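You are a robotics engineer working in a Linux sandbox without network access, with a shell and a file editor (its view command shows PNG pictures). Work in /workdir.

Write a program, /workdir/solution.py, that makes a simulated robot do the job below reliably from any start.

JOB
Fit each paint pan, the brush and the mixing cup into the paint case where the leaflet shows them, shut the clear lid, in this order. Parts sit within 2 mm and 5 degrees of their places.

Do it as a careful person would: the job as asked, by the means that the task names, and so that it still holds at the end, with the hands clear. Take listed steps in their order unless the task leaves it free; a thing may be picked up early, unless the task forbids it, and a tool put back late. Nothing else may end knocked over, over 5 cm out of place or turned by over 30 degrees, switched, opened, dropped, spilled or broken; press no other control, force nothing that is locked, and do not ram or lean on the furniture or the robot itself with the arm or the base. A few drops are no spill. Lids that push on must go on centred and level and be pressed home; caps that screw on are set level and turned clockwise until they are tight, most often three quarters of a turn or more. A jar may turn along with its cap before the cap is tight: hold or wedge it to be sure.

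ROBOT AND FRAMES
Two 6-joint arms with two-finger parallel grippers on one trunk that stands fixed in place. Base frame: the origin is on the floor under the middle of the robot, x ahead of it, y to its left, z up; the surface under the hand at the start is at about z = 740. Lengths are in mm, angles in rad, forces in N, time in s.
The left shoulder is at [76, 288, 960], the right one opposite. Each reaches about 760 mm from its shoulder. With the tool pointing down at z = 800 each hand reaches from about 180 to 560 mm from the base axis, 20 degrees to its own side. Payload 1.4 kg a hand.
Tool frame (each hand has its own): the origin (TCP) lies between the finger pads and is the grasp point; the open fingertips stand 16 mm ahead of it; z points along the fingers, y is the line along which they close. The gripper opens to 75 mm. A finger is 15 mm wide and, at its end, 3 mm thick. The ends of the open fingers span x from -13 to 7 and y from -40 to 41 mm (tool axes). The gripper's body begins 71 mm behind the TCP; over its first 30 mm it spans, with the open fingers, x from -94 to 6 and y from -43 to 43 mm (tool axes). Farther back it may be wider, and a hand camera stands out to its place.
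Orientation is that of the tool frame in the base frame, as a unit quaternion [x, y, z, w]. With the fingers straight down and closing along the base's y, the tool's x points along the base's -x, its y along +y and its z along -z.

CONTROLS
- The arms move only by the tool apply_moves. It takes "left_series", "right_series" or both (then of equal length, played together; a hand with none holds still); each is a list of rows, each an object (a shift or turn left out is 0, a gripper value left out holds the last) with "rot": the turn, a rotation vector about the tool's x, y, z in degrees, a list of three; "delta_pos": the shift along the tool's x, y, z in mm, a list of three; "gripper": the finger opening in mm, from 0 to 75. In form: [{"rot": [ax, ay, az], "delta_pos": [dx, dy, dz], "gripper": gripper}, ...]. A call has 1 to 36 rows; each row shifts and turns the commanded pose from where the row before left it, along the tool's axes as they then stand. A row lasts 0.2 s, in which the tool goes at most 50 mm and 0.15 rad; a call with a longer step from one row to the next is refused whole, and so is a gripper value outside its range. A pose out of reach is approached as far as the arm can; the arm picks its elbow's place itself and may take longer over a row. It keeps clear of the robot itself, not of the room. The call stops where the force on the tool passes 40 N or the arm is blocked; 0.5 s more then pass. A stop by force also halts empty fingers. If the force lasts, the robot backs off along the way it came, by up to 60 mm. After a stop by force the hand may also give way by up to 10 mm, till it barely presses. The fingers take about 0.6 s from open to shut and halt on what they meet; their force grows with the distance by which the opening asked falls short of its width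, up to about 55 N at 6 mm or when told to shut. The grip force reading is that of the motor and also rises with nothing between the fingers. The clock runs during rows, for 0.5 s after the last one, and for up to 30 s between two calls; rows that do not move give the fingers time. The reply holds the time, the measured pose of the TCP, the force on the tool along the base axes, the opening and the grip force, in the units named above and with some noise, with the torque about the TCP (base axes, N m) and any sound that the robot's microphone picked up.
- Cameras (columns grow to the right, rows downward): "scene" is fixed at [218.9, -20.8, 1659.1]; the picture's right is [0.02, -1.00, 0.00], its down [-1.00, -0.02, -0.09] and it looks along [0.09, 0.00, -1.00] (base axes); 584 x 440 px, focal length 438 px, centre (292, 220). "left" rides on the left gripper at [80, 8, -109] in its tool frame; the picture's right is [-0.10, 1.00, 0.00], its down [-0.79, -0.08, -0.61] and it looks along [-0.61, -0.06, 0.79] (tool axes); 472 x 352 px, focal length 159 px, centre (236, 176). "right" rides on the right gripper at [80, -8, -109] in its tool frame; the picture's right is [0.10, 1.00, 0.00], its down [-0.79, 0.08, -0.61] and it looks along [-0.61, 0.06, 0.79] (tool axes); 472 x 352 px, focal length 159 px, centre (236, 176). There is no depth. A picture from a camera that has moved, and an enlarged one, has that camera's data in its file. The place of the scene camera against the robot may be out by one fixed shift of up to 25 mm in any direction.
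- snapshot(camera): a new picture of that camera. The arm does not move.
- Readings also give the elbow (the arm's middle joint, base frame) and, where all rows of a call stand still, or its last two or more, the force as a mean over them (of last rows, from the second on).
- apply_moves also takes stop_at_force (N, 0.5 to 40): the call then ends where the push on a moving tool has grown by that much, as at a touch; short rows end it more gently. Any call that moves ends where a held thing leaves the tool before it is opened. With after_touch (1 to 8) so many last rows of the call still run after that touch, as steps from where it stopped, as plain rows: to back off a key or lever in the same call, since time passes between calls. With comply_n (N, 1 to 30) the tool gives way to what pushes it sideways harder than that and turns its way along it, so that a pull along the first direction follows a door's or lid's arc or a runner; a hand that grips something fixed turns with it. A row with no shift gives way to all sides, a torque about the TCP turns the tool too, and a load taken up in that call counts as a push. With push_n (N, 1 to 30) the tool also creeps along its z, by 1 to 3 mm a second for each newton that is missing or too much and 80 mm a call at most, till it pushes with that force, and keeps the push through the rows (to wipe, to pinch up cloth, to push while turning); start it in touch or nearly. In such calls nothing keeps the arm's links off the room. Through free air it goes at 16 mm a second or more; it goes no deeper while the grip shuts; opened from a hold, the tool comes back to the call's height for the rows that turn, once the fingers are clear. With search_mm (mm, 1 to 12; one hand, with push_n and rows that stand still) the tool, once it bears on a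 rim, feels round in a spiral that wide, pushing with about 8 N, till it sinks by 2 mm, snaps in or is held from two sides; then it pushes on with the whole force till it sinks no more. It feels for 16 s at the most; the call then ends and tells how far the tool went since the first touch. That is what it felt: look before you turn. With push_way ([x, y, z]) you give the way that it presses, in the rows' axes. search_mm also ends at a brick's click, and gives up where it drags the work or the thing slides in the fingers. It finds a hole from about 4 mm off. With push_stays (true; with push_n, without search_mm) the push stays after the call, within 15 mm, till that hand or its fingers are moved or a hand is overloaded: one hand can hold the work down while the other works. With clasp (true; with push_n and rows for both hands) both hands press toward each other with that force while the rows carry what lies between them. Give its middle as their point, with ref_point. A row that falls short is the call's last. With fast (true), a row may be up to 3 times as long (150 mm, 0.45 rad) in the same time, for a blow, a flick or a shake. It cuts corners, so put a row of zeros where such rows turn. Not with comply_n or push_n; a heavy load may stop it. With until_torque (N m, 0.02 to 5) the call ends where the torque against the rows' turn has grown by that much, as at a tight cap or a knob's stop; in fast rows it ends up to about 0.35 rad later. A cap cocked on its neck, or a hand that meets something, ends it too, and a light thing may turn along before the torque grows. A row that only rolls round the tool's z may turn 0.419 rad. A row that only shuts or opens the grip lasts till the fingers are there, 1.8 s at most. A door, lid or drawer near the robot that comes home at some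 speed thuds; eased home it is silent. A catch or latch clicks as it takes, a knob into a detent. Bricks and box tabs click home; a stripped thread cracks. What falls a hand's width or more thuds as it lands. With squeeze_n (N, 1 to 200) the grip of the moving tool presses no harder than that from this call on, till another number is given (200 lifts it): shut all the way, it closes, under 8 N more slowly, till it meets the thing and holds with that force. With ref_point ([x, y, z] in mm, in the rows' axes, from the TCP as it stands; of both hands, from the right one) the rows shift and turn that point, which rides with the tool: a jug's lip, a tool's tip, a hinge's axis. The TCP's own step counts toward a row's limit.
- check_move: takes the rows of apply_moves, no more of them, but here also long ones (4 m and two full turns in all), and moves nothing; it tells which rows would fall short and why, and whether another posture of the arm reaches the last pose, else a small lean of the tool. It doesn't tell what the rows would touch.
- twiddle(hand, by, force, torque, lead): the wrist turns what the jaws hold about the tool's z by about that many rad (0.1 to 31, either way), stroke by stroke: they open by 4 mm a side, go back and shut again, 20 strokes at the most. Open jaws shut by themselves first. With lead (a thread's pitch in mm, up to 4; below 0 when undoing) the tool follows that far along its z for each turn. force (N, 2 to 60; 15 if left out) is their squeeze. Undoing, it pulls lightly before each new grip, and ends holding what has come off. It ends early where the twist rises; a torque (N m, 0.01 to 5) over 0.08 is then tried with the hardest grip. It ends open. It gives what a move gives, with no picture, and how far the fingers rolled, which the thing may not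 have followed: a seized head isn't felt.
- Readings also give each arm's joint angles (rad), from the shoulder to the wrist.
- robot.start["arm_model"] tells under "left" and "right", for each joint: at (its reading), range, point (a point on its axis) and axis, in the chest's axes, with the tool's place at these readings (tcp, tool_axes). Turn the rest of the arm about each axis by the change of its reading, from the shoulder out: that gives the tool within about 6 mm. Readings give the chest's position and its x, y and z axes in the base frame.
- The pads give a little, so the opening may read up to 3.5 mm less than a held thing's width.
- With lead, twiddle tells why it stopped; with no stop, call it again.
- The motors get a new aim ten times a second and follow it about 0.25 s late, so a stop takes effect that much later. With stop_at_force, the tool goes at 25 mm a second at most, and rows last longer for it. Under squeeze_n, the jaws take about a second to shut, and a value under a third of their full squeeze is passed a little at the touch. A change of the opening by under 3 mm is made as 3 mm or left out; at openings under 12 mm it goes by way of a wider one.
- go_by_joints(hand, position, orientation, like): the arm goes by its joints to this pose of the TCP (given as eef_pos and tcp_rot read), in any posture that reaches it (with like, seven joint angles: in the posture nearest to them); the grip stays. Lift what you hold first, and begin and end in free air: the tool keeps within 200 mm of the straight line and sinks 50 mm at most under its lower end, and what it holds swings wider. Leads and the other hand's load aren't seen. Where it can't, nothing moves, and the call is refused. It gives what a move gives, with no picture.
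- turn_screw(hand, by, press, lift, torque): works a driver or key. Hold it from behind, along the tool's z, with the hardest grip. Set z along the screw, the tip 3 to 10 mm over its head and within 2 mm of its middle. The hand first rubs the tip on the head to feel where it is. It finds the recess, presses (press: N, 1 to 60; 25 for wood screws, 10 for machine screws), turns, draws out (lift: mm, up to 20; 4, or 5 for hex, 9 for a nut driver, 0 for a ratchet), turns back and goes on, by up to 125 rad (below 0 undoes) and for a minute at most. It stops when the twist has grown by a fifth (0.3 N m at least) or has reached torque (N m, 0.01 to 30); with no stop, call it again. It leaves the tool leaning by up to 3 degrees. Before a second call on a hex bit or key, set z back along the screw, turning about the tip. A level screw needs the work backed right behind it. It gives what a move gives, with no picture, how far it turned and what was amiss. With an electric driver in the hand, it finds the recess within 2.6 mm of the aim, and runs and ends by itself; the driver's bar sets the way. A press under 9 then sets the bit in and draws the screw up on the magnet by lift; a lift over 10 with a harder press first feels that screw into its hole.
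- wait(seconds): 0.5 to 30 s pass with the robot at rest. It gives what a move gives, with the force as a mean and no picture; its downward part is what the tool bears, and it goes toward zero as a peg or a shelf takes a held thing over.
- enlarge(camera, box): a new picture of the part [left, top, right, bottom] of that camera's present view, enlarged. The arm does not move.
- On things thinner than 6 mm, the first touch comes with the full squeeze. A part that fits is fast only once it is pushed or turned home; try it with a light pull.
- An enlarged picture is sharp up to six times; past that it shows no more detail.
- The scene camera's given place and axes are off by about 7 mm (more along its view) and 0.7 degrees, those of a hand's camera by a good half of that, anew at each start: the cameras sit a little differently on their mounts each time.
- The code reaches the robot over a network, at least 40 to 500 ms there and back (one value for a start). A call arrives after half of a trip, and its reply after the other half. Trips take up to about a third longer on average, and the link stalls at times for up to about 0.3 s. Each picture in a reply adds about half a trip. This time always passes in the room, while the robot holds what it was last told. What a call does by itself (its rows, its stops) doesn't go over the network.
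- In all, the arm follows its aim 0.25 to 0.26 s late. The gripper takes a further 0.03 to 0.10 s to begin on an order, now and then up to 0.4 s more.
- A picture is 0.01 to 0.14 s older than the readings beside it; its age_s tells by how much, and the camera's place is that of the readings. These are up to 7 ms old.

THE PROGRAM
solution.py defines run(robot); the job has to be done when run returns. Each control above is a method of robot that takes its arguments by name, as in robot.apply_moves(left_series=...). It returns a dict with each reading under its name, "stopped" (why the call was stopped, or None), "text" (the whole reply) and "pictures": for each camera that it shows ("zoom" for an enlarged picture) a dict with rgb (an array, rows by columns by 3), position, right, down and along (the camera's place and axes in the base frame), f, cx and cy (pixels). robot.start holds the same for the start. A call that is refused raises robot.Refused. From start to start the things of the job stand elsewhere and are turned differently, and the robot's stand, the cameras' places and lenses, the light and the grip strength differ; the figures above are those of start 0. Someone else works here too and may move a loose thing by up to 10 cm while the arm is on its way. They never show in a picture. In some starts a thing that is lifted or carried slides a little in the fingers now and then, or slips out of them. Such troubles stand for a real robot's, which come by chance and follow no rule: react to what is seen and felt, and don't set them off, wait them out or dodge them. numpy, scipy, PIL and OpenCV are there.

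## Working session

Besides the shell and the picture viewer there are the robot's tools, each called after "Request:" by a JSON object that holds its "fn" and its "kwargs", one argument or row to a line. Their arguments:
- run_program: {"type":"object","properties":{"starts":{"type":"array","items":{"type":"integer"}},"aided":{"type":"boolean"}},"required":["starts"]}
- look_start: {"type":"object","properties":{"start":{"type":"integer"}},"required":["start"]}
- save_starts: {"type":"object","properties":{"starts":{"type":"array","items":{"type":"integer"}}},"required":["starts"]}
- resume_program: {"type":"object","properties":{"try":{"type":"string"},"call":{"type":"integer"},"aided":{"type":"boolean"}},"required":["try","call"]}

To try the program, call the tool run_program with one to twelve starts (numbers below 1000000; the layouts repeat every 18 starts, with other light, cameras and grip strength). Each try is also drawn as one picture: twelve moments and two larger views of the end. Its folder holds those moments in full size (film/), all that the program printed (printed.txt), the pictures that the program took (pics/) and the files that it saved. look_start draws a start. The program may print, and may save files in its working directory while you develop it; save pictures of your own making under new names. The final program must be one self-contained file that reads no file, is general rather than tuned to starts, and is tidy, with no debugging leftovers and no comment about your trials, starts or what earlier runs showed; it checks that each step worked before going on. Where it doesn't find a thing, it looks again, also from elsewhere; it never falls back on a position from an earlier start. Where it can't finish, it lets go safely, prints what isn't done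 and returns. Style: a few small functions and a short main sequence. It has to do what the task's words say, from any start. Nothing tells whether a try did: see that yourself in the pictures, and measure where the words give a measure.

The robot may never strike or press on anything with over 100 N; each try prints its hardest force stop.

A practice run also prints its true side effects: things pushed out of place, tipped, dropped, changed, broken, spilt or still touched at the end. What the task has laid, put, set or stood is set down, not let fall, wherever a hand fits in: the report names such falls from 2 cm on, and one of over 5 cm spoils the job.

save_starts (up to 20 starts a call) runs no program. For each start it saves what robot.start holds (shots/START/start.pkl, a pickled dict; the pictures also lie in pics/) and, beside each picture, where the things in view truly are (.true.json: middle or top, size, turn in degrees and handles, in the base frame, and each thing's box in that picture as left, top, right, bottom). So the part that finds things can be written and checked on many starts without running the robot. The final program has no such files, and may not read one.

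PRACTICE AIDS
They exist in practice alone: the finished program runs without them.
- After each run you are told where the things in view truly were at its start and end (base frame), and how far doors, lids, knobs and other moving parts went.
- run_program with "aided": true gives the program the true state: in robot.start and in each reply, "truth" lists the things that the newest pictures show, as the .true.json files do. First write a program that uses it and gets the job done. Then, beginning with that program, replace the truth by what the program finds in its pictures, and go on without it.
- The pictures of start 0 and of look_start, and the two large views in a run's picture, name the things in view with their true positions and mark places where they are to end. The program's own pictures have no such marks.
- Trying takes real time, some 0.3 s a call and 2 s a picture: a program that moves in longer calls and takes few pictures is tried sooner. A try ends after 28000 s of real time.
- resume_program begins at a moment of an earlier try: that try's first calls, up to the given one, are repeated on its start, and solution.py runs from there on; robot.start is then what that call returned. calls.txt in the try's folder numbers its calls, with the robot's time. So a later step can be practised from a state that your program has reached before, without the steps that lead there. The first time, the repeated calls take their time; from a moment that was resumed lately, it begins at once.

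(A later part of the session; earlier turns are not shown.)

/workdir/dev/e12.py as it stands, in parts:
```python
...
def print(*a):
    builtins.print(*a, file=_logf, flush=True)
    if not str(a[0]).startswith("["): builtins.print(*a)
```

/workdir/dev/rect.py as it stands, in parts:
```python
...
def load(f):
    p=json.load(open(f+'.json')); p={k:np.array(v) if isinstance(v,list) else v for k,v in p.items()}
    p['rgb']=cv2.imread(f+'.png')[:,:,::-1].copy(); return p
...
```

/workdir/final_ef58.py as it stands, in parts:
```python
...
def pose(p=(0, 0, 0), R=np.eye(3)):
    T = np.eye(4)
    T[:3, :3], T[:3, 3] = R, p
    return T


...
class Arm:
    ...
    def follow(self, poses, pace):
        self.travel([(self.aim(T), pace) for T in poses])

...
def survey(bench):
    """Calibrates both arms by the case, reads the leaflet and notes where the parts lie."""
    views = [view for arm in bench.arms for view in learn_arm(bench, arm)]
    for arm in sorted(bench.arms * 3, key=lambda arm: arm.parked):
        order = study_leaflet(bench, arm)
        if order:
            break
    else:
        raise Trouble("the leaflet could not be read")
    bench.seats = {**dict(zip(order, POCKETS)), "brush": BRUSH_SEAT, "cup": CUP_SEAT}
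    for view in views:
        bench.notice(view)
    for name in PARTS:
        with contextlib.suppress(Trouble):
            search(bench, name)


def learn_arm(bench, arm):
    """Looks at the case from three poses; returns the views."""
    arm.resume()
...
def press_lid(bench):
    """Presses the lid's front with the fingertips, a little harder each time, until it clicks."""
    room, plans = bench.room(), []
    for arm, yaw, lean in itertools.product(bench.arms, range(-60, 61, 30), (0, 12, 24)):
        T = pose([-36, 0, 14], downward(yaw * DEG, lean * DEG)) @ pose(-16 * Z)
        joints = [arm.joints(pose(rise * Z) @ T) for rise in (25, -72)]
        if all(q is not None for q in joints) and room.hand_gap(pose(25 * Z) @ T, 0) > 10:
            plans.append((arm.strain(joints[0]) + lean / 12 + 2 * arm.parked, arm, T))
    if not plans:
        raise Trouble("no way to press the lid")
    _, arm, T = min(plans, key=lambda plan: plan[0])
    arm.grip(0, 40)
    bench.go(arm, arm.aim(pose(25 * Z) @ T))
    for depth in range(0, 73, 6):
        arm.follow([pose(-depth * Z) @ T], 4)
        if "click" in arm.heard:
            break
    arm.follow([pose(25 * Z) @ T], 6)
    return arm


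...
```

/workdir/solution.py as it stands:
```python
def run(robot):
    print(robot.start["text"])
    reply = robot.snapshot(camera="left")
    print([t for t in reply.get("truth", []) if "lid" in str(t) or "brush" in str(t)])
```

```bash
cd /workdir && cp final_ef58.py solution.py && cat src/3_things.py && ls dev | tr '\n' ' ' && cat dev/hook.py && ls *.md notes* 2>/dev/null; grep -rhoI "'name': 'paint brush'[^}]*}" runs/*/printed.txt runs/*/log.txt 2>/dev/null | tail -20
```

```text
# ---------------------------------------------------------------- the paint set (mm)

TABLE, FLOOR = -16.0, -6.5
POCKETS = [pose([20.0, 98.0 - 28 * i, FLOOR], rot(Z * np.pi / 2)) for i in range(8)]
CUP_SEAT, BRUSH_SEAT = pose([-23.0, -86.0, FLOOR]), pose([-23.0, 28.0, 2.0], rot(-Z * np.pi / 2))
HOLLOWS = [(1.5, 38.5, P[1, 3] - 12.5, P[1, 3] + 12.5) for P in POCKETS] + [(-43, -4, -54, 110.5), (-43, -4, -110.5, -58)]
CASE_EDGES = np.concatenate([frame(*hollow, 0, -1, 2.5) for hollow in HOLLOWS] + [frame(-46, 46, -120, 120, 0, 1, 4)])
LID_OPEN, CATCH, TAB = 130 * DEG, 2.5 * DEG, (-102, 0, 8)
LABEL_EDGES = frame(-88, -58, 40, 110, 12.5, 1)
COLOURS = {"red": (1.29, 0.42, 0.41), "orange": (1.5, 0.81, 0.38), "yellow": (1.58, 1.34, 0.38),
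           "green": (0.43, 0.99, 0.54), "blue": (0.42, 0.61, 1.22), "purple": (0.76, 0.47, 0.99),
           "brown": (0.7, 0.5, 0.39), "black": (0.39, 0.38, 0.39), "cup": (0.28, 0.72, 0.72),
           "table": (1.0, 0.95, 0.85), "case": (0.52, 0.6, 0.72)}
PAINTS = list(COLOURS)[:8]
PARTS = PAINTS + ["brush", "cup"]

SHEET = pose(R=rot(-Y * 60 * DEG)) @ pose(5.5 * X)
DRAWING = SHEET @ pose([43.5, -126.4, 0], 0.575 * np.eye(3))
PRINTED = [(55, -70, 55, -183), (36, -68, 36, -185), (24, -68, 24, -185), (71, 73, 48, -17), (54, 80, 33, -5),
           (186, 180, 175, 120), (177, 187, 165, 130), (197, 82, 194, 55), (191, -54, 185, -80), (191, -120, 177, -183),
           (126, 121, 126, 111), (69, 160, 69, 130), (92, 195, 82, 165), (287, 195, 287, 60)]
BLANK = [(148, 195, 148, -195), (238, 195, 238, -195), (292, 40, 292, -195), (18, 195, 12, 150), (20, 100, 12, 20),
         (100, 90, 130, 85), (124, -5, 112, -42), (45, -44, 15, -36), (212, 165, 200, 120), (212, -135, 200, -185),
         (125, 178, 112, 145), (130, 50, 128, 10)]


def lid_pose(angle):
    return pose([48, 0, 0], rot(Y * angle))


def pan_edges(eye, sunk=0.0):
    """The paint's outline: its foot on the sides that face the eye, its top on the others."""
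    edges = frame(-10.5, 10.5, -16.5, 16.5, 14.0, -1, 1.0)
    edges[(edges[:, 2] * (eye[:3] - edges[:, 0])).sum(1) > 0, 0, 2] = 14.7
    return edges


def cup_edges(eye, sunk=0.0):
    """The outline: the foot (or where the ring hides it) toward the eye, the top beyond, and the flanks between them."""
    edges = ring(np.zeros(3), 16, 1, 60)
    edges[:, 0, 2] = np.where(edges[:, 2] @ eye[:3] > 16, 0.7 + sunk, 15.4)
    turns = np.arctan2(eye[1], eye[0]) + np.array([-1, 1]) * np.arccos(min(1, 16 / norm(eye[:2])))
    step = 2 * norm(eye[:3]) / norm(eye[:2])
    flanks = [edge(16 * out + sunk * Z, 16 * out + 16 * Z, out, step, 2) for out in (rot(Z * t) @ X for t in turns)]
    return np.concatenate([edges, *flanks])


def brush_edges(eye, sunk=0.0):
    """The flanks of the red handle, and the arcs of its ends that face the eye."""
    toward = eye[:3] * [0, 1, 1] / norm(eye[1:3])
    side, rows = cross(X, toward), []
    for x in np.arange(-37.0, 78, 2):
        radius = np.interp(x, [-39, -25, 73, 79], [4.5, 5.97, 5.97, 4])
        rows += [[x * X + s * radius * side, X, s * side] for s in (-1, 1)]
    for a in np.linspace(-0.8, 0.8, 15):
        out = toward * np.cos(a) + side * np.sin(a)
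        rows += [[-39 * X + 4.5 * out, side, -X], [79 * X + 4 * out, side, X]]
    return np.array(rows)


class Grip(NamedTuple):
    """A manner of gripping: the hand's turn, the part's width that way, the corner that enters the seat first,
    where the fingertips are on the part, and the hand's lean."""
    turn: float
    width: float
    corner: tuple
    tip: tuple = (0, 0, 7.5)
    lean: float = 0

    @property
    def tool(self):
        return pose(self.tip + 7 * abs(np.sin(self.lean * DEG)) * Z, downward(self.turn * DEG, self.lean * DEG)) @ pose(-16 * Z)


class Kind(NamedTuple):
    """What is known of a kind of part, in its own frame; trust is how far a picture may change each number of its pose."""
    low: tuple
    high: tuple
    edges: Callable
    tone: str
    patch: np.ndarray
    trust: tuple
    turns: int
    squeeze: float
    grips: list

    def corners(self, T, margin=0.0):
        return put(T, grid(*zip(np.subtract(self.low, margin), np.add(self.high, margin))))


PAN = Kind((-12, -18, 0), (12, 18, 15), pan_edges, "white", grid([-6, 0, 6], [-10, 0, 10], [15]), (1,) * 6, 2, 20,
           [Grip(*way, (0, 0, z)) for way in ((0, 36, (-18, 12, 0)), (90, 24, (-18, -12, 0))) for z in (7.5, 10.5)])
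CUP = Kind((-16, -16, 0), (16, 16, 16), cup_edges, "teal", grid([-6, 0, 6], [-6, 0, 6], [12]), (1,) * 5 + (1e-3,), 12, 10,
           [Grip(0, 32, (-11.3, -11.3, 0), (0, 0, z)) for z in (7.5, 11)])
BRUSH = Kind((-79, -6, -6), (79, 6, 6), brush_edges, "red", grid(np.linspace(-30, 70, 9), [0], [0]),
             (1, 1, 0.2, 1e-3, 0.2, 1), 1, 20, [Grip(turn, 12, (0, 0, 0), (20, 0, -4)) for turn in (0, 180)])


def kind_of(name):
    return {"cup": CUP, "brush": BRUSH}.get(name, PAN)


def lying(kind, xy, yaw):
    return pose([*xy[:2], TABLE - kind.low[2]], rot(Z * yaw))


def colour_costs(colour):
    """How unlike each known colour this one is, whatever the shade it lies in."""
    miss = np.log(np.asarray(colour) + 0.15) - np.log(np.array(list(COLOURS.values())) + 0.15)
    return np.linalg.norm(miss - 0.6 * miss.mean(1, keepdims=True), axis=1)


def colour_name(view, kind, T, free):
    points = put(T, kind.patch)
    around = view.colours(ring(T[:3, 3], 40, 1)[:, 0]).mean(1)
    if not view.shows(points, free).any():
        return None
    colour = np.median(view.colours(points[view.shows(points, free)]), 0)
    return list(COLOURS)[np.argmin(colour_costs(colour / max(np.percentile(around, 70), 60)))]


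def refine(view, kind, guess, doubt, reach, free=None, sunk=0.0):
    """The part's pose by its edges, starting within reach mm of them, with its colour's name and the share that fit."""
    reaches = reach * view.scale(guess[:3, 3]) * np.array([1, 1, 0.6, 0.35, 0.2, 0.1, 0.1])
    doubt = doubt * np.outer(kind.trust, kind.trust)
    T, share, _ = view.fit(kind.tone, guess, lambda eye: kind.edges(eye, sunk), doubt, reaches, free=free)
    colour = colour_name(view, kind, T, free)
    return T, ("brush" if kind is BRUSH and colour == "red" else colour), share


def blobs(view, free, kind):
    """Poses at which patches of about the right size and tone lie on the table, the best fitting first."""
    levels, height, least, most = {
        PAN.tone: (-np.arange(30, 150, 10), -1.5, (17, 28), (25, 38)),
        CUP.tone: ((45, 70, 95), -8, (26, 28), (40, 70)),
        BRUSH.tone: ((60, 90, 120), -10, (8, 105), (26, 140))}[kind.tone]
    tone, found = view.tone[kind.tone] / (-1 if kind is PAN else view.light), []
    for level in levels:
        for outline in cv2.findContours(((tone > level) * (free > 0)).astype("u1"), cv2.RETR_LIST, cv2.CHAIN_APPROX_NONE)[0]:
            if len(outline) >= 16:
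                xy = view.on_plane(outline[:, 0], height)[:, :2].astype("f4")
                centre, size, turn = cv2.minAreaRect(xy)
                size = np.add(size, 0.7 / view.scale([*centre, 0]))
                if (least < np.sort(size)).all() and (np.sort(size) < most).all() and cv2.contourArea(xy) > 0.55 * size.prod():
                    yaw = turn * DEG + np.pi / 2 * ((size[0] > size[1]) != (kind is BRUSH))
                    found.append((norm(np.sort(size) - np.add(least, most) / 2), lying(kind, centre, yaw)))
    poses = []
    for _, T in sorted(found, key=lambda f: f[0]):
        if all(norm(T[:3, 3] - other[:3, 3]) > 12 for other in poses):
            poses.append(T)
    return poses


def bristles_first(view, T):
    """The brush's pose from that of its handle's middle: the dark end of the two is the bristles'."""
    def lightness(P):
        across = put(P, grid([-68, -65, -62], np.arange(-10, 11), [0]))
        row = sample(view.tone["white"], view.pixels(across)[None]).reshape(3, -1).mean(0) + 20
        return row[5:-5].min() / min(row[:2].mean(), row[-2:].mean()) if view.shows(across).all() else 0.78

    return min((T @ pose(R=rot(Z * turn)) @ pose(-20 * X) for turn in (0, np.pi)), key=lightness)


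def on_case(T):
    return (abs(T[:2, 3]) < (55, 129)).all()


def spot(view, free):
    """The parts that the view shows on the table or on the case, each as its name, pose and pixels to a mm."""
    found = {}
    for kind in (PAN, CUP, BRUSH):
        for T in blobs(view, free, kind):
            ray = view.camera[:3, 3] - T[:3, 3] - kind.high[2] * Z
            if ray[2] < 0.4 * norm(ray) or min(norm(T[:2, 3] - P[:2, 3]) for P in POCKETS) < 5:
                continue
            raised, doubt = pose(-TABLE * ray / ray[2]) @ T, spread(3, 1, 0.5, 5)
            if on_case(raised):
                T, ray, doubt = raised, ray @ T[:3, :3] / norm(ray), spread(3, 3, 5, 5)
                doubt[:3, :3] += 30 * np.outer(ray, ray)
            T, name, share = refine(view, kind, bristles_first(view, T) if kind is BRUSH else T, doubt, 4, free)
            if name in PARTS and kind_of(name) is kind and share > max(0.75, found.get(name, (0, 0))[1]):
                found[name] = (level(T, kind.high[2] / 2) if on_case(T) else lying(kind, T[:3, 3], heading(T)), share)
    return [(name, T, view.scale(T[:3, 3])) for name, (T, _) in found.items()]


def find_case(view, doubt, free):
    """Where the case seems to lie in a view whose camera pose is in doubt, with covariance, or None."""
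    scale = view.scale(np.zeros(3))
    starts, reach = [np.eye(4)], min(3 * np.sqrt(doubt[:3, :3].diagonal().max()), 6) + 1
    if reach > 6:
        inside = grid(np.linspace(-36, 33, 4), np.linspace(-102, 102, 9), [0])
        outside = np.r_[grid([-56, 58], np.linspace(-80, 80, 8), [0]), grid(np.linspace(-30, 30, 5), [-128, 128], [0])]
        signs = np.r_[np.ones(len(inside)), -np.ones(len(outside))]
        blue = cv2.GaussianBlur(view.tone["blue"], (0, 0), 5 * scale)
        starts = view.likely(blue, np.eye(4), doubt, np.r_[inside, outside], signs, free)[0][:60:2]
    best = (None, 0.0, None)
    for start in starts:
        reaches = reach * scale * np.array([1, 1, 0.7, 0.5, 0.3, 0.1, 0.1])
        best = max(best, view.fit("white", np.eye(4), lambda eye: CASE_EDGES, doubt, reaches, start, free), key=lambda f: f[1])
        if best[1] > 0.85:
            break
    enough = best[1] > 0.6 and view.shows(put(best[0], CASE_EDGES[:, 0]), free).sum() > 70
    return (best[0], best[2]) if enough else None


def find_lid(view):
    """The lid's angle by its purple label, or None."""
    inside = grid([-85, -73, -61], np.linspace(44, 106, 8), [12.5])
    outside = np.r_[grid([-93, -53], np.linspace(44, 106, 8), [12.5]), grid([-80, -66], [35, 115], [12.5])]
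    angles, scores = np.arange(0, 132) * DEG, []
    for angle in angles:
        a, b = (sample(view.tone["purple"], view.pixels(put(lid_pose(angle), points))[None])[0] for points in (inside, outside))
        scores.append(np.percentile(a, 35) - np.percentile(b, 75) + 0.2 * (a.mean() - b.mean()))
    T, share, _ = view.fit("purple", lid_pose(angles[np.argmax(scores)]), lambda eye: LABEL_EDGES,
                           np.diag(np.square([0.3, 1, 0.1, 1e-4, 4 * DEG, 1e-4])), (8, 5, 3, 2))
    return rotvec(T[:3, :3])[1] if max(scores) > 12 and share > 0.45 else None


def match_print(view, T, dark, blank, blur, doubt, n):
    """The leaflet's pose near T at which the picture is dark and blank at these points, and how well that agrees."""
    light = cv2.GaussianBlur(view.tone["white"], (0, 0), blur * view.scale(put(T, dark.mean(0))))
    poses, score = view.likely(light, T, doubt, np.r_[dark, blank], np.r_[-np.ones(len(dark)), np.ones(len(blank))], view.free, n)
    return poses[0], score


def find_leaflet(view):
    """The rough pose of the leaflet's foot, or None."""
    dark, blank = (put(SHEET, np.concatenate([edge((*s[:2], 0), (*s[2:], 0), Z, 8, 0)[:, 0] for s in strokes]))
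                   for strokes in (PRINTED, BLANK))
    T, _ = match_print(view, pose([150, 0, TABLE]), dark, blank, 5, spread(70, 2, 0.3, 8), 15000)
    T, score = match_print(view, T, dark, blank, 2, spread(3, 2, 0.4, 1), 1000)
    return T if score > 0.6 else None


def find_drawing(view, T):
    """The leaflet's exact pose by its drawing of the case from above, or None."""
    dark = put(DRAWING, grid([-38, -9, 7, 20, 33], [P[1, 3] for P in POCKETS], [0]))
    blank = put(DRAWING, np.r_[grid([-53, 58], range(-110, 111, 20), [0]), grid([-35, -12, 12, 35], [-118, 118], [0]),
                               grid([12, 28], range(-84, 85, 28), [0])])
    rough, _ = match_print(view, T, dark, blank, 1.5, spread(15, 3, 0.5, 3), 8000)
    edges = CASE_EDGES[abs(CASE_EDGES[:, 0, :2] / [46, 120]).max(1) < 1] @ DRAWING[:3, :3].T + np.outer(X, DRAWING[:3, 3])
    reaches = view.scale(put(T, DRAWING[:3, 3])) * np.array([4, 3, 2, 1, 1, 1])
    T, share, _ = view.fit("white", T, lambda eye: edges, spread(15, 3, 0.7, 3), reaches, rough)
    return T if share > 0.7 else None


def read_leaflet(view, T):
    """The colours drawn in the pockets, from left to right, or None unless each shows plainly."""
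    places = put(T @ DRAWING, np.array([P[:3, 3] * [1, 1, 0] + grid(range(-12, 13, 4), [-6, 0, 6], [0]) for P in POCKETS]))
    margins = put(T @ DRAWING, grid([-52, 75, 95], range(-110, 111, 20), [0]))
    if not view.shows(places.mean(1)).all() or not view.shows(margins).any():
        return None
    paper = np.median(view.colours(margins[view.shows(margins)]), 0)
    seen, known = 1.5 * np.percentile(view.colours(places), 30, axis=1) / paper, np.array([COLOURS[name] for name in PAINTS])
    seen, known = (colours - colours.min(1, keepdims=True) for colours in (seen, known))
    order = np.min([np.linalg.norm(seen[:, None] - veil * known, axis=2) for veil in (0.45, 0.6, 0.8, 1)], 0).argmin(1)
    return [PAINTS[i] for i in order] if len(set(order)) == len(PAINTS) else None
S.py base.py br.pkl brief.sh cal1.pkl case_views.pkl e1.py e10.py e11.py e12.py e13.py e14.py e2.py e3.py e4.py e5.py e6.py e7.py e8.py e9.py ed.py hook.py kin.py lg.py mont.py odd.sh probe.py rect.py sum.sh t59.py t59b.py t_block.py t_block2.py t_br.py t_br2.py t_br3.py t_br4.py t_br5.py t_br6.py t_br7.py t_cal.py t_calf.py t_calg.py t_case.py t_close.py t_col.py t_cup.py t_cupv.py t_drift.py t_exam.py t_far.py t_fin.py t_fin2.py t_find.py t_fing.py t_fork.py t_g.py t_h.py t_held.py t_insp.py t_k.py t_kin.py t_lag.py t_leaf.py t_lf2.py t_lf3.py t_lid.py t_pan.py t_plan.py t_r2.py t_r3.py t_range.py t_reach.py t_regrip.py t_rel.py t_rest.py t_seatcol.py t_spot.py t_spot2.py t_sw.py t_tab.py tile.py v.py vis.py x1.py 

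# ---- dev hooks
import pickle, time, traceback
np.set_printoptions(precision=2, suppress=True, linewidth=220, legacy="1.25")
LOG = []
STATE = {}
_picture = Arm.picture
def _pic(self, at=None, half=80.0):
    v = _picture(self, at, half); STATE['arm'] = self
    tag = "/".join(f.name for f in traceback.extract_stack()[-4:-1])
    b = STATE.get("bench")
    LOG.append(dict(view=v, tag=tag, side=self.side, q=self.q.copy(), tool=self.tool(), guess=v.camera.copy(), opening=self.opening, t=self.reply["t"], truth=self.reply.get("truth"), mount=self.mount.copy(), fix=self.fix.copy(),
        parts=dict(b.parts), held=b.held, leaflet=b.leaflet, lid=b.lid, origin=b.origin))
    if len(LOG) > 14: pack(LOG[-15])
    return v
Arm.picture = _pic
_binit = Bench.__init__
def _bi(self, robot):
    _binit(self, robot); STATE["bench"] = self
Bench.__init__ = _bi
_vinit = View.__init__
def _vi(self, picture, camera):
    _vinit(self, picture, camera); self.raw = picture
View.__init__ = _vi
def pack(l):
    if "view" in l:
        v = l.pop("view")
        l.update(png=cv2.imencode(".jpg", np.ascontiguousarray(v.raw["rgb"][:, :, ::-1]), [cv2.IMWRITE_JPEG_QUALITY, 97, cv2.IMWRITE_JPEG_SAMPLING_FACTOR, 0x111111])[1], f=v.f, cx=v.raw["cx"], cy=v.raw["cy"], camera=v.camera)
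    return l
def dump():
    pickle.dump([pack(l) for l in LOG], open("log.pkl", "wb")); pickle.dump(SENDS, open("sends.pkl", "wb"))
SENDS = []
_travel = Arm.travel
def _tv(self, legs, learn=0.0, **o):
    q0, lag0 = self.q.copy(), {k: v.copy() for k, v in self.lag.items()}
    _travel(self, legs, learn, **o)
    tags = [f.name for f in traceback.extract_stack()[-4:-1]]; r = self.reply; b = STATE["bench"]
    SENDS.append(dict(side=self.side, tag="/".join(tags), q0=q0, goal=legs[-1][0], q=self.q.copy(), cmd=self.chain.solve(self.command), way=self.way.copy(), lag=lag0, t=r["t"],
                      W=np.r_[r[self.side + "_wrist_force"], r[self.side + "_torque"]], J=self.chain.jacobian(self.q), want=self.tool(legs[-1][0]), got=self.tool(), held=b.held))
    if STATE.get("steps") and ("slide_in" in tags[-2:] or "pick" in tags[-2:] and tags[-1] == "lower"):
        I = b.held[1] if b.held else np.eye(4)
        say("      ", tags[-1], "want", (self.tool(legs[-1][0]) @ I)[:3, 3].round(1), "got", ps(self.tool() @ I) if b.held else self.tool()[:3, 3].round(1), "F", r[self.side + "_wrist_force"])
Arm.travel = _tv
def truths(reply):
    tr = {t["name"].replace(" paint pan", "").replace("paint ", "").replace("mixing ", ""): t for t in reply.get("truth") or []}
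    STATE.setdefault("truth", {}).update(tr); tr = STATE["truth"]
    if "case" not in tr: return {}
    o = np.array([*tr["case"]["centre"][:2], 756])
    return {n: (np.array([*t["centre"][:2], t["foot_top_z"][0]]) - o, t["yaw"], t["tilt"]) for n, t in tr.items() if "yaw" in t}
def say(*a):
    b = STATE.get("bench")
    print(f"[{max(x.reply['t'] for x in b.arms):.0f}s #{len(LOG)}]" if b else "", *a)
_cal = Arm.calibrate
def _c(self, view, covered=()):
    g = view.camera; ok = _cal(self, view, covered)
    if STATE.get("verbose", 1) > 1 or not ok and traceback.extract_stack()[-4].name not in ("sight_loose", "carry") or norm((view.camera - g)[:3, 3]) > 4: say("  cal", self.side, ok, twist(view.camera @ inv(g)) * [1, 1, 1, 57, 57, 57])
    return ok
Arm.calibrate = _c
_mf = Arm.measure_fingers
def _m(self, views):
    m = self.mount[:3, 3].copy(); ok = _mf(self, views); say("  fingers", self.side, ok, self.mount[:3, 3] - m); return ok
Arm.measure_fingers = _m
_route = route
def route(*a):
    t = time.time(); r = _route(*a)
    if len(r) > 1: say("  route", len(r), [a[0].tool(s[-1])[:3, 3].round() for s in r], f"{time.time() - t:.1f}s")
    return r

def tr_of(name):
    b = STATE["bench"]
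    for a in sorted(b.arms, key=lambda a: a.reply["t"]): tr = truths(a.reply)
    t = tr.get(name)
    return t and f"true {t[0].round(1)} yaw {t[1]:.1f} tilt {t[2]:.1f}" or ""
def ps(T): return "None" if T is None else f"{T[:3, 3].round(1)} yaw {heading(T) / DEG:.1f} tilt {(T[:2, 2] / DEG).round(1)}"
_refine = refine
def refine(*a, **k):
    r = _refine(*a, **k); STATE.setdefault("shares", []).append(r[2]); return r
_examine = examine
def examine(view, name, guess, doubt, **k):
    STATE["shares"] = []; arm = STATE["arm"]
    T = _examine(view, name, guess, doubt, **k); LOG[-1].update(name=name, part_guess=guess, part=T, doubt=doubt)
    who = traceback.extract_stack()[-2].name
    say(f"   {who} {name}", ps(T), "| guess", guess[:3, 3].round(1) , f"sh {max(STATE['shares']):.2f} op {arm.opening:.1f}", tr_of(name)); return T
_carry = carry
def carry(bench, m):
    if m is None: return _carry(bench, m)
    say(f"MOVE {m.name} {m.arm.side} w{m.grip.width} o{m.opening} lean {m.grip.lean} tip {m.grip.tip[2]}", m.source[:3, 3].round(), "->", m.target[:3, 3].round(), round(heading(m.target) / DEG))
    return _carry(bench, m)
_sl = study_leaflet
def study_leaflet(bench, arm):
    o = _sl(bench, arm); say("leaflet", ps(bench.leaflet), o and " ".join(o)); return o
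_la = lid_angle
def lid_angle(bench, arm):
    a = _la(bench, arm); say("lid", round(a / DEG, 1), [t.get("now") for t in arm.reply.get("truth") or [] if "lid" in t["name"]]); return a
_se = search
def search(bench, name):
    if name not in bench.parts: say("search", name)
    _se(bench, name)
_run = run
def run(robot):
    try:
        truths(robot.start); _run(robot); say("end")
    finally:
        dump()
'name': 'paint brush', 'centre': [274.0, -171.0, 746.0], 'size': [158.0, 12.0, 12.0], 'yaw': 177.0, 'tilt': 0, 'foot_top_z': [740.0, 752.0]}
'name': 'paint brush', 'centre': [274.0, -171.0, 746.0], 'size': [158.0, 12.0, 12.0], 'yaw': 177.0, 'tilt': 0, 'foot_top_z': [740.0, 752.0]}
'name': 'paint brush', 'centre': [504.0, 199.0, 746.0], 'size': [158.0, 12.0, 12.0], 'yaw': 176.0, 'tilt': 0, 'foot_top_z': [740.0, 752.0]}
'name': 'paint brush', 'centre': [504.0, 199.0, 746.0], 'size': [158.0, 12.0, 12.0], 'yaw': 176.0, 'tilt': 0, 'foot_top_z': [740.0, 752.0]}
'name': 'paint brush', 'centre': [543.0, 128.0, 758.0], 'size': [158.0, 12.0, 12.0], 'yaw': -90.0, 'tilt': 11, 'foot_top_z': [751.0, 765.0]}
```

```bash
cd /workdir && python - <<'EOF'
import glob,json
for f in sorted(glob.glob('shots/*/pics/000_scene.true.json'))[:40]:
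    d=json.load(open(f))
    L=d if isinstance(d,list) else d.get('things',d)
    for t in L:
        if 'brush' in str(t.get('name')): print(f.split('/')[1],t)
EOF
python - <<'EOF'
from PIL import Image
import glob
fs=['377_zoom','380_zoom','386_zoom','396_zoom','406_zoom','467_zoom']
ims=[Image.open(f'/workdir/runs/037_start107/pics/{f}.png').convert('RGB').resize((640,480)) for f in fs]
M=Image.new('RGB',(1920,960))
for i,im in enumerate(ims): M.paste(im,(640*(i%3),480*(i//3)))
M.save('/workdir/dev/brush_montage.png')
EOF
```

```text
0 {'name': 'paint brush', 'centre': [274.0, -171.0, 746.0], 'size': [158.0, 12.0, 12.0], 'yaw': 177.0, 'tilt': 0, 'foot_top_z': [740.0, 752.0], 'box': [357, 202, 365, 278]}
1 {'name': 'paint brush', 'centre': [430.0, -372.0, 746.0], 'size': [158.0, 12.0, 12.0], 'yaw': 175.0, 'tilt': 0, 'foot_top_z': [740.0, 752.0], 'box': [312, 154, 391, 173]}
10 {'name': 'paint brush', 'centre': [429.0, 378.0, 746.0], 'size': [158.0, 12.0, 12.0], 'yaw': -55.0, 'tilt': 11, 'foot_top_z': [739.0, 753.0], 'box': [201, 317, 247, 408]}
11 {'name': 'paint brush', 'centre': [309.0, -349.0, 746.0], 'size': [158.0, 12.0, 12.0], 'yaw': 82.0, 'tilt': 0, 'foot_top_z': [740.0, 752.0], 'box': [390, 157, 427, 186]}
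12 {'name': 'paint brush', 'centre': [262.0, 198.0, 746.0], 'size': [158.0, 12.0, 12.0], 'yaw': 93.0, 'tilt': 0, 'foot_top_z': [740.0, 752.0], 'box': [324, 242, 336, 305]}
13 {'name': 'paint brush', 'centre': [263.0, 147.0, 746.0], 'size': [158.0, 12.0, 12.0], 'yaw': 156.0, 'tilt': 0, 'foot_top_z': [740.0, 752.0], 'box': [180, 208, 267, 246]}
14 {'name': 'paint brush', 'centre': [297.0, -183.0, 746.0], 'size': [158.0, 12.0, 12.0], 'yaw': -105.0, 'tilt': 0, 'foot_top_z': [740.0, 752.0], 'box': [345, 100, 417, 134]}
15 {'name': 'paint brush', 'centre': [316.0, -159.0, 746.0], 'size': [158.0, 12.0, 12.0], 'yaw': -122.0, 'tilt': 0, 'foot_top_z': [740.0, 752.0], 'box': [327, 171, 409, 194]}
16 {'name': 'paint brush', 'centre': [315.0, -193.0, 746.0], 'size': [158.0, 12.0, 12.0], 'yaw': 70.0, 'tilt': 0, 'foot_top_z': [740.0, 752.0], 'box': [398, 198, 450, 231]}
17 {'name': 'paint brush', 'centre': [428.0, 283.0, 746.0], 'size': [158.0, 12.0, 12.0], 'yaw': -35.0, 'tilt': 0, 'foot_top_z': [740.0, 752.0], 'box': [268, 298, 310, 354]}
2 {'name': 'paint brush', 'centre': [231.0, 427.0, 746.0], 'size': [158.0, 12.0, 12.0], 'yaw': 112.0, 'tilt': 0, 'foot_top_z': [740.0, 752.0], 'box': [278, 295, 292, 362]}
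3 {'name': 'paint brush', 'centre': [461.0, -179.0, 746.0], 'size': [158.0, 12.0, 12.0], 'yaw': 80.0, 'tilt': 0, 'foot_top_z': [740.0, 752.0], 'box': [329, 178, 343, 191]}
4 {'name': 'paint brush', 'centre': [572.0, -205.0, 746.0], 'size': [158.0, 12.0, 12.0], 'yaw': 84.0, 'tilt': 0, 'foot_top_z': [740.0, 752.0], 'box': [239, 153, 272, 185]}
5 {'name': 'paint brush', 'centre': [504.0, 199.0, 746.0], 'size': [158.0, 12.0, 12.0], 'yaw': 176.0, 'tilt': 0, 'foot_top_z': [740.0, 752.0], 'box': [159, 282, 260, 318]}
6 {'name': 'paint brush', 'centre': [406.0, -92.0, 746.0], 'size': [158.0, 12.0, 12.0], 'yaw': -86.0, 'tilt': 0, 'foot_top_z': [740.0, 752.0], 'box': [294, 184, 310, 222]}
7 {'name': 'paint brush', 'centre': [347.0, 375.0, 746.0], 'size': [158.0, 12.0, 12.0], 'yaw': -166.0, 'tilt': 0, 'foot_top_z': [740.0, 752.0], 'box': [204, 348, 327, 362]}
8 {'name': 'paint brush', 'centre': [440.0, 293.0, 746.0], 'size': [158.0, 12.0, 12.0], 'yaw': -60.0, 'tilt': 0, 'foot_top_z': [740.0, 752.0], 'box': [196, 267, 225, 326]}
9 {'name': 'paint brush', 'centre': [279.0, 118.0, 746.0], 'size': [158.0, 12.0, 12.0], 'yaw': -119.0, 'tilt': 0, 'foot_top_z': [740.0, 752.0], 'box': [298, 249, 353, 257]}
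```

View /workdir/dev/brush_montage.png

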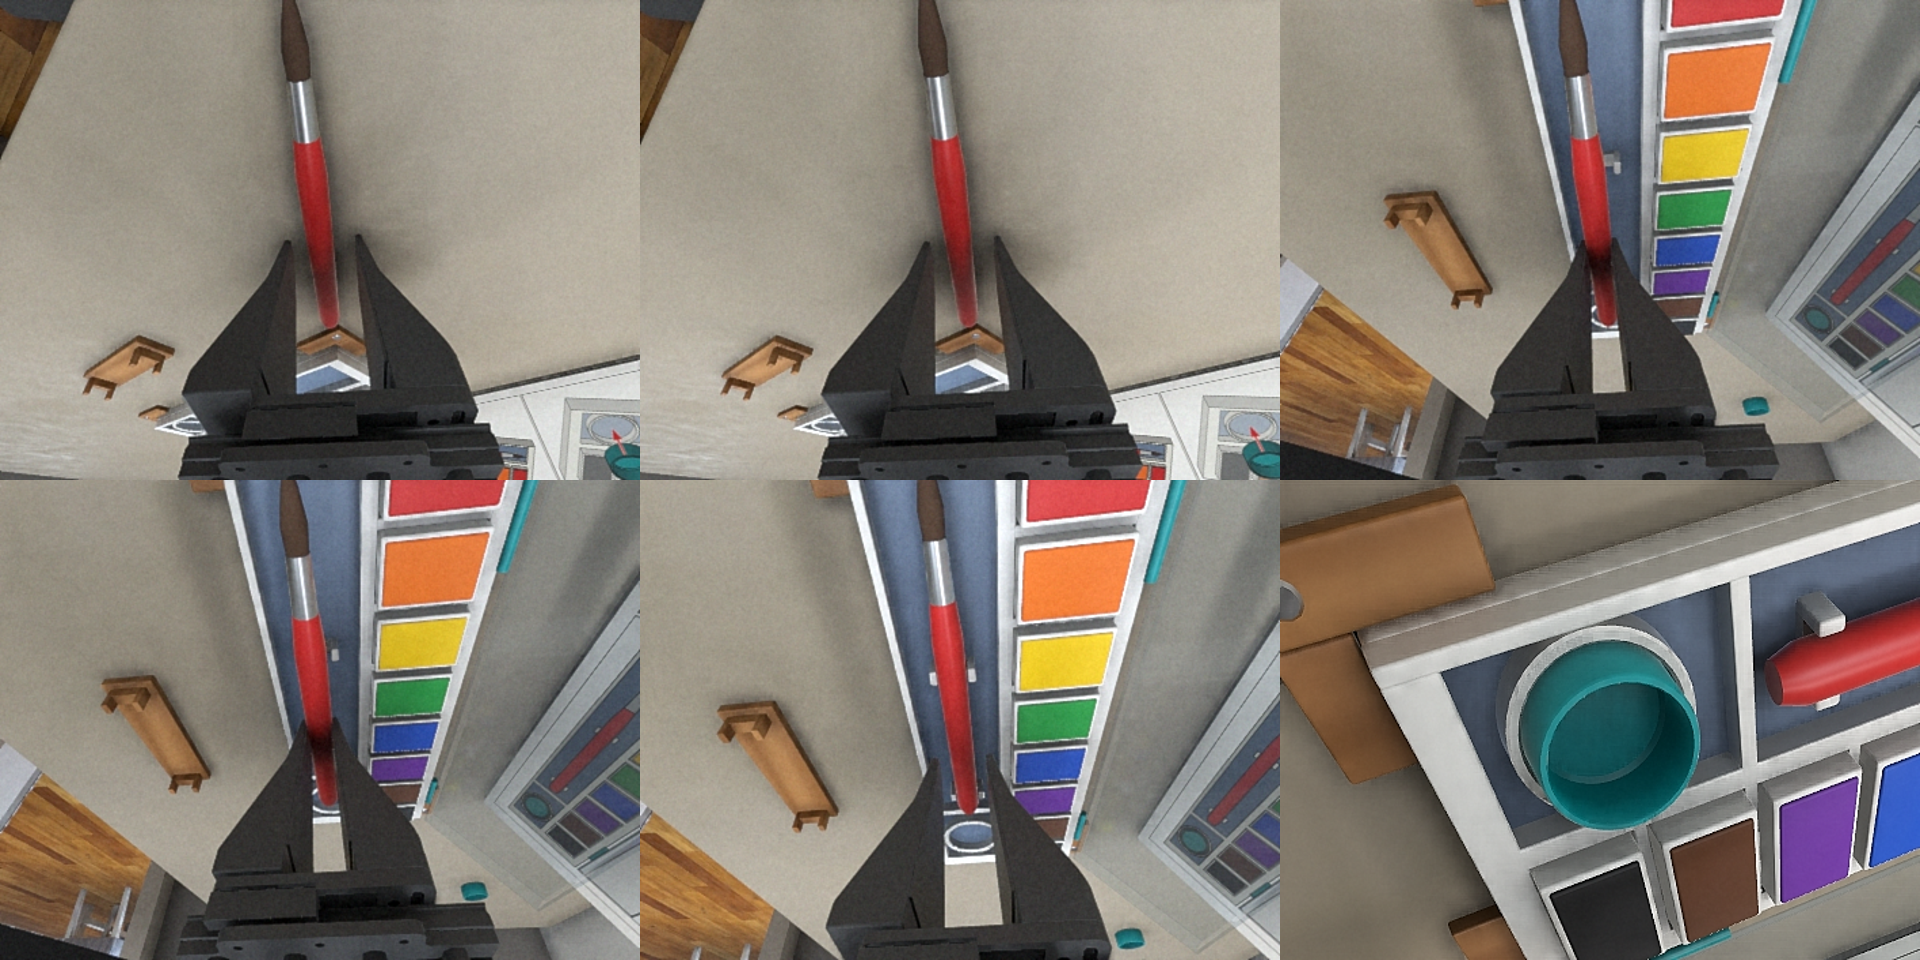

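```bash
cd /workdir && python - <<'EOF'
p='src/8_lid.py'; s=open(p).read()
old='''    for depth in range(0, 73, 6):
        arm.follow([pose(-depth * Z) @ T], 4)
        if "click" in arm.heard:
            break
'''
new='''    with contextlib.suppress(Trouble):
        for depth in range(0, 73, 6):
            arm.follow([pose(-depth * Z) @ T], 4)
            if "click" in arm.heard:
                break
'''
assert s.count(old)==1
s=s.replace(old,new).replace("a little harder each time, until it clicks.","a little harder each time, until it clicks or the arm is stopped.")
open(p,'w').write(s)
EOF
cat src/[0-9]_*.py > solution.py && diff final_ef58.py solution.py; python -c "import ast;ast.parse(open('solution.py').read())"; md5sum solution.py; cat src/5_bench.py src/6_survey.py
```

```text
1395c1395
<     """Presses the lid's front with the fingertips, a little harder each time, until it clicks."""
---
>     """Presses the lid's front with the fingertips, a little harder each time, until it clicks or the arm is stopped."""
1407,1410c1407,1411
<     for depth in range(0, 73, 6):
<         arm.follow([pose(-depth * Z) @ T], 4)
<         if "click" in arm.heard:
<             break
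---
>     with contextlib.suppress(Trouble):
>         for depth in range(0, 73, 6):
>             arm.follow([pose(-depth * Z) @ T], 4)
>             if "click" in arm.heard:
>                 break
cc1aebb450cc9242a771f13ce1cb951b  solution.py


# ---------------------------------------------------------------- the bench, and ways through it

CARRY, EMPTY = 20.0, 6.0
LEANS = (0, -12, 12, -22, 22, -30, 30, -36, 36, 42)
WALLS = [((-46, -120, TABLE), (46, 120, FLOOR)), ((-4, -120, TABLE), (50, 120, 0)), ((-46, -120, TABLE), (-43, 120, 0)),
         ((-46, 110, TABLE), (0, 120, 0)), ((-46, -120, TABLE), (0, -54, 0)), ((-33, 35, TABLE), (-13, 41, 3))]
WOODWORK = [((x - 20, y - 19, TABLE), (x + 20, y + 19, -10)) for x in (-41.5, 41.5) for y in (-114, 114)] + [
    ((-139, -64, TABLE), (-111, 24, -11)), ((-135, -62, TABLE), (-115, -54, 4)), ((-135, 14, TABLE), (-115, 22, 4))]
TOP = ((-232, -560), (400, 560))


class Room:
    """Boxes to keep clear of, each given by a frame and two corners in it."""

    def __init__(self, boxes):
        self.frames = np.array([inv(T @ pose(np.add(low, high) / 2)) for T, low, high in boxes])
        self.halves = np.array([[np.subtract(high, low) / 2] for _, low, high in boxes])

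    def distances(self, points):
        inside = points @ self.frames[:, :3, :3].transpose(0, 2, 1) + self.frames[:, None, :3, 3]
        return (abs(inside) - self.halves).max(2)

    def gap(self, points, extra=0.0):
        return (self.distances(points) - extra).min()

    def drop(self, points):
        """How far the points can sink."""
        return next(depth for depth in itertools.count() if self.gap(points - depth * Z) < 0.5)

    def beside(self, points):
        """The gap to all but the first box, which is the table."""
        return self.distances(points)[1:].min()

    def hand_gap(self, T, opening, load=None):
        points, extra = hand_points(2 * round(opening / 2))
        gap = self.gap(put(T, points), extra)
        return gap if load is None else min(gap, self.gap(put(T, load)))


class Bench:
    """The two arms, and what is known of the things before them."""

    def __init__(self, robot):
        self.robot, self.origin = robot, find_origin(robot)
        self.arms = [Arm(robot, side, self.origin) for side in ("left", "right")]
        self.parts, self.sharpness, self.seats, self.last_seen, self.done = {}, {}, {}, {}, set()
        self.lid, self.leaflet, self.held = LID_OPEN, None, None

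    def room(self, without=(), lid=None):
        own, base = np.eye(4), pose(-self.origin)
        boxes = [(own, (-900, -900, -99), (900, 900, TABLE)), (base, (-300, -430, 812), (163, 430, 908))]
        boxes += [(own, *corners) for corners in WALLS + WOODWORK]
        boxes += [(T, kind_of(name).low, kind_of(name).high) for name, T in self.parts.items() if name not in without]
        if "lid" not in without:
            hinged = lid_pose(self.lid if lid is None else lid)
            boxes += [(hinged, (-96, -122, -1), (0, 122, 14)), (hinged, (-104, -22, 2), (-90, 22, 14))]
        if self.leaflet is None:
            return Room(boxes + [(pose([80, 0, TABLE]) @ SHEET, (0, -400, -200), (305, 400, 0))])
        return Room(boxes + [(self.leaflet @ SHEET, (-10, -216, -150), (310, 216, 4))])

    def covers(self):
        """What hides the table or could be taken for a part, as convex bodies."""
        return [put(self.leaflet @ SHEET, grid(np.linspace(0, 305, 9), np.linspace(-212, 212, 12), [0])),
                put(lid_pose(self.lid), LABEL_EDGES[:, 0])] + [grid(*zip(*corners)) for corners in WOODWORK]

    def calibrate(self, arm, view):
        near = [kind_of(name).corners(T, 1.0) for name, T in self.parts.items() if norm(T[:2, 3]) < 220]
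        held = [kind_of(self.held[0]).corners(arm.tool() @ self.held[1], 4.0)] if self.held else []
        return arm.calibrate(view, near + held)

    def notice(self, view, sought=None):
        """Notes the loose parts that the view shows, if they are new, have moved or show more sharply than before."""
        free = view.without(self.covers())
        for name, T, sharpness in spot(view, free):
            near = [other for other, P in self.parts.items() if norm(P[:3, 3] - T[:3, 3]) < 16]
            taken = name in self.done or self.held and name == self.held[0]
            on_table = (TOP[0] < T[:2, 3]).all() and (T[:2, 3] < TOP[1]).all() and not on_case(T)
            if taken or not (on_table or name == sought and on_case(T)) or set(near) - {name}:
                continue
            moved = not near and (name not in self.parts or view.shows(self.parts[name][None, :3, 3], free)[0])
            if moved or sharpness > self.sharpness[name]:
                self.parts[name], self.sharpness[name] = T, sharpness

    def forget(self, name):
        if name in self.parts:
            self.last_seen[name] = self.parts.pop(name)[:3, 3]

    def go(self, arm, goal):
        """Takes the arm to these joint angles, round what is in the way, once the other is out of its way."""
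        for other in self.arms:
            if other is not arm:
                self.park(other)
        self.drive(arm, goal)

    def park(self, arm):
        if not arm.parked:
            self.drive(arm, arm.aim(pose(np.array([300, 400 * arm.sign, 980]) - self.origin, downward())))
            arm.parked = True

    def drive(self, arm, goal):
        load = None
        if self.held:
            kind = kind_of(self.held[0])
            load = put(self.held[1], grid(*(np.linspace(a, b, int((b - a) / 13) + 2) for a, b in zip(kind.low, kind.high))))
        arm.parked = False
        for stretch in route(arm, goal, self.room(), load):
            arm.travel([(q, 22) for q in stretch], learn=0.3)
        if abs(arm.q - goal).max() > 5 * DEG:
            arm.resume()
            raise Trouble("the arm did not arrive")
        if self.held and arm.opening < EMPTY:
            raise Trouble(f"the {self.held[0]} part has left the hand")

    def hover(self, arm, T):
        """Goes to a tool pose and notes what shows from there."""
        self.go(arm, arm.aim(T))
        view = arm.picture()
        self.calibrate(arm, view)
        self.notice(view)

    def look(self, arm, points, distance, normal=Z):
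        """Goes to where the hand's camera sees the points, and takes a picture."""
        arm.grip(75)
        self.go(arm, vantage(arm, self.room(), np.array(points, float), distance, normal))
        arm.visited.append(arm.q)
        return arm.picture()


def find_origin(robot):
    """Where the case stands in the base frame; if the first pictures don't show it, the hands move apart for new ones."""
    middle, pictures = np.array([470.0, 0.0, 740 - TABLE]), robot.start["pictures"]
    for repeat in range(3):
        if repeat:
            robot.apply_moves(left_series=[{"delta_pos": [0, 10, 0]}] * 5, right_series=[{"delta_pos": [0, -10, 0]}] * 5)
            pictures = {camera: robot.snapshot(camera=camera)["pictures"][camera] for camera in pictures}
        views = [View(picture, pose(-middle) @ camera_pose(picture)) for picture in pictures.values()]
        cases = [find_case(view, spread(80 + 30 * repeat, 12, 2.5, 5 + 3 * repeat), view.free) for view in views]
        if any(cases):
            return middle + np.median([case[0][:3, 3] for case in cases if case], 0) * [1, 1, 0]
    raise Trouble("the paint case is not in sight")


def route(arm, goal, room, load):
    """Stretches of joint angles that lead to the goal in free air; a load is kept low if that can be done."""
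    gap = lambda q: room.hand_gap(arm.tool(q), arm.opening, load)
    least = min(7.0, gap(arm.q) - 1.5, gap(goal) - 1.5)

    def clear(a, b):
        line = arm.line(a, b)
        return line if all(gap(q) > least for q in line[::4] + line) else None

    direct = clear(arm.q, goal)
    if direct:
        return [direct]
    ends, trees = np.array([arm.tool(q)[:3, 3] for q in (arm.q, goal)]), ([], [])
    length = lambda q: np.linalg.norm(arm.tool(q)[:3, 3] - ends, axis=1).sum() + 40 * (norm(q - arm.q) + norm(q - goal))
    for rise in (40, 120, 200) if load is None else (0, 0, 10, 60, 150):
        vias = []
        for _ in range(120):
            T = arm.tool(arm.q + RANDOM.uniform() * (goal - arm.q))
            shift = [*RANDOM.normal(0, RANDOM.choice([20, 60, 120]), 2), ends[:, 2].max() - T[2, 3] + RANDOM.uniform(0, rise)]
            q = arm.joints(pose(T[:3, 3] + shift, rot(RANDOM.normal(0, [0.12, 0.12, 0.4])) @ T[:3, :3]))
            vias += [q] if q is not None and gap(q) > 12 else []
        for q in sorted(vias, key=length)[:40]:
            first, last = clear(arm.q, q), clear(q, goal)
            if first and last:
                return [first, last]
            for own, line in enumerate((first, last)):
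                if line:
                    trees[own].append((q, line))
                    for other, rest in sorted(trees[1 - own], key=lambda node: norm(node[0] - q))[:2]:
                        middle = clear(other, q) if own else clear(q, other)
                        if middle:
                            return [rest, middle, line] if own else [line, middle, rest]
    raise Trouble("no free way")


def vantage(arm, room, points, distance, normal):
    """Joint angles from which the camera sees most of the points, face on, and not from where it has looked before."""
    view, centre, options = View(arm.robot.start["pictures"][arm.side], arm.mount), points.mean(0), []
    free = view.without(hand_bodies(75))
    for _ in range(1200):
        R = downward(arm.bearing(centre) + RANDOM.uniform(-1.8, 1.8), RANDOM.uniform(-0.3, 1.0))
        R = rot(cross(-Z, rot(Z * arm.bearing(centre)) @ X) * -RANDOM.uniform(-0.7, 0.1)) @ R
        ray = R @ arm.mount[:3, :3] @ [RANDOM.uniform(-0.8, 0.8), RANDOM.uniform(-0.7, 0), 1]
        T = pose(centre - distance * RANDOM.uniform(0.9, 1.15) * ray / norm(ray) - R @ arm.mount[:3, 3], R)
        q = arm.chain.solve(pose(arm.origin) @ T)
        if arm.easy(q, 1.5):
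            stale = max([np.exp(-(norm(q - old) / 0.7) ** 2) for old in arm.visited], default=0)
            seen = view.shows(put(inv(T), points), free).mean()
            options.append((seen - 0.7 * normal @ ray / norm(ray) - 0.4 * stale - 0.06 * norm(q - arm.q), T))
    for _, T in sorted(options, key=lambda option: -option[0]):
        if room.hand_gap(T, 75) > 25 and arm.joints(T) is not None:
            return arm.joints(T)
    raise Trouble("no place to look from")


# ---------------------------------------------------------------- looking round

def survey(bench):
    """Calibrates both arms by the case, reads the leaflet and notes where the parts lie."""
    views = [view for arm in bench.arms for view in learn_arm(bench, arm)]
    for arm in sorted(bench.arms * 3, key=lambda arm: arm.parked):
        order = study_leaflet(bench, arm)
        if order:
            break
    else:
        raise Trouble("the leaflet could not be read")
    bench.seats = {**dict(zip(order, POCKETS)), "brush": BRUSH_SEAT, "cup": CUP_SEAT}
    for view in views:
        bench.notice(view)
    for name in PARTS:
        with contextlib.suppress(Trouble):
            search(bench, name)


def learn_arm(bench, arm):
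    """Looks at the case from three poses; returns the views."""
    arm.resume()
    views, fingers = [], [arm.picture(put(arm.tool(), 5 * Z), 60)]
    for distance in (260, 220, 180) * 4:
        view = bench.look(arm, CASE_EDGES[::12, 0], distance)
        if fingers:
            fingers.append(arm.picture(put(arm.tool(), 5 * Z), 60))
            fingers = [] if arm.measure_fingers(fingers) else fingers
            view.camera = arm.camera()
        views += [view] if not fingers and bench.calibrate(arm, view) else []
        if len(views) == 3:
            return views
    raise Trouble(f"the {arm.side} camera could not be matched to the case")


def study_leaflet(bench, arm):
    """Notes where the leaflet stands; returns the order of the colours in it, or None."""
    foot, facing = bench.leaflet, rot(-Y * 25 * DEG) @ Z
    if foot is None:
        sheet = put(pose([150, 0, TABLE]) @ SHEET, grid([20, 60, 120, 200], np.linspace(-200, 200, 7), [0]))
        view = bench.look(arm, np.r_[sheet, CASE_EDGES[::25, 0]], 310, facing)
        foot = find_leaflet(view) if bench.calibrate(arm, view) else None
    else:
        view = bench.look(arm, np.r_[put(foot @ DRAWING, 1.3 * CASE_EDGES[::12, 0]), CASE_EDGES[::60, 0]], 260, facing)
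        bench.calibrate(arm, view)
    if foot is None:
        return None
    close = arm.picture(put(foot, DRAWING[:3, 3]), 120)
    bench.leaflet = find_drawing(close, foot)
    if bench.leaflet is None:
        return None
    bench.notice(view)
    return read_leaflet(close, bench.leaflet)


def search(bench, name):
    """Looks over the table, outward from where the part was last seen or from the case, until it is found."""
    near = bench.last_seen.get(name, np.zeros(3))
    regions = [[*near[:2], TABLE]] * (name in bench.last_seen) + grid([-130, 20, 160], range(-400, 401, 160), [TABLE]).tolist()
    for centre in np.array(sorted(regions, key=lambda p: norm(p[:2] - near[:2]))):
        if name in bench.parts:
            return
        arm = min(bench.arms, key=lambda a: norm((centre + a.origin - a.chain.point[0])[:2]) + 120 * a.parked)
        with contextlib.suppress(Trouble):
            view = bench.look(arm, centre + grid([-80, 0, 80], [-90, 0, 90], [0]), 240)
            bench.calibrate(arm, view)
            bench.notice(view, name)
            bench.notice(arm.picture(centre, 150), name)
    if name not in bench.parts:
        raise Trouble(f"the {name} part is not in sight")


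def close_view(bench, arm, name, T):
    """An enlarged view of a part that is thought to have this pose."""
    view = arm.picture(put(T, kind_of(name).patch.mean(0) - 10 * Z), max(63, 2 * kind_of(name).high[0]))
    bench.calibrate(arm, view)
    return view


def examine(view, name, guess, doubt, afresh=False):
    """The part's pose near where it is thought to be, or None; afresh, its colour and its ends are checked too."""
    kind = kind_of(name)
    sunk = np.clip(-guess[2, 3], 0, -FLOOR) * (norm(guess[:2, 3] - CUP_SEAT[:2, 3]) < 5)
    shifts = grid(range(-20, 21, 4) if kind is BRUSH else (-4, 0, 4), (-4, 0, 4), [0])
    fits = [refine(view, kind, guess @ pose(shift), doubt, 3, sunk=sunk) for shift in shifts]
    fits = [(share - 0.08 * norm(T[:3, 3] - guess[:3, 3]) / max(kind.high), T)
            for T, seen, share in fits if seen == name or not afresh]
    share, T = max(fits, key=lambda fit: fit[0], default=(0, None))
    if share < 0.6:
        return None
    return bristles_first(view, T @ pose(20 * X)) if kind is BRUSH and afresh and not on_case(T) else T
```

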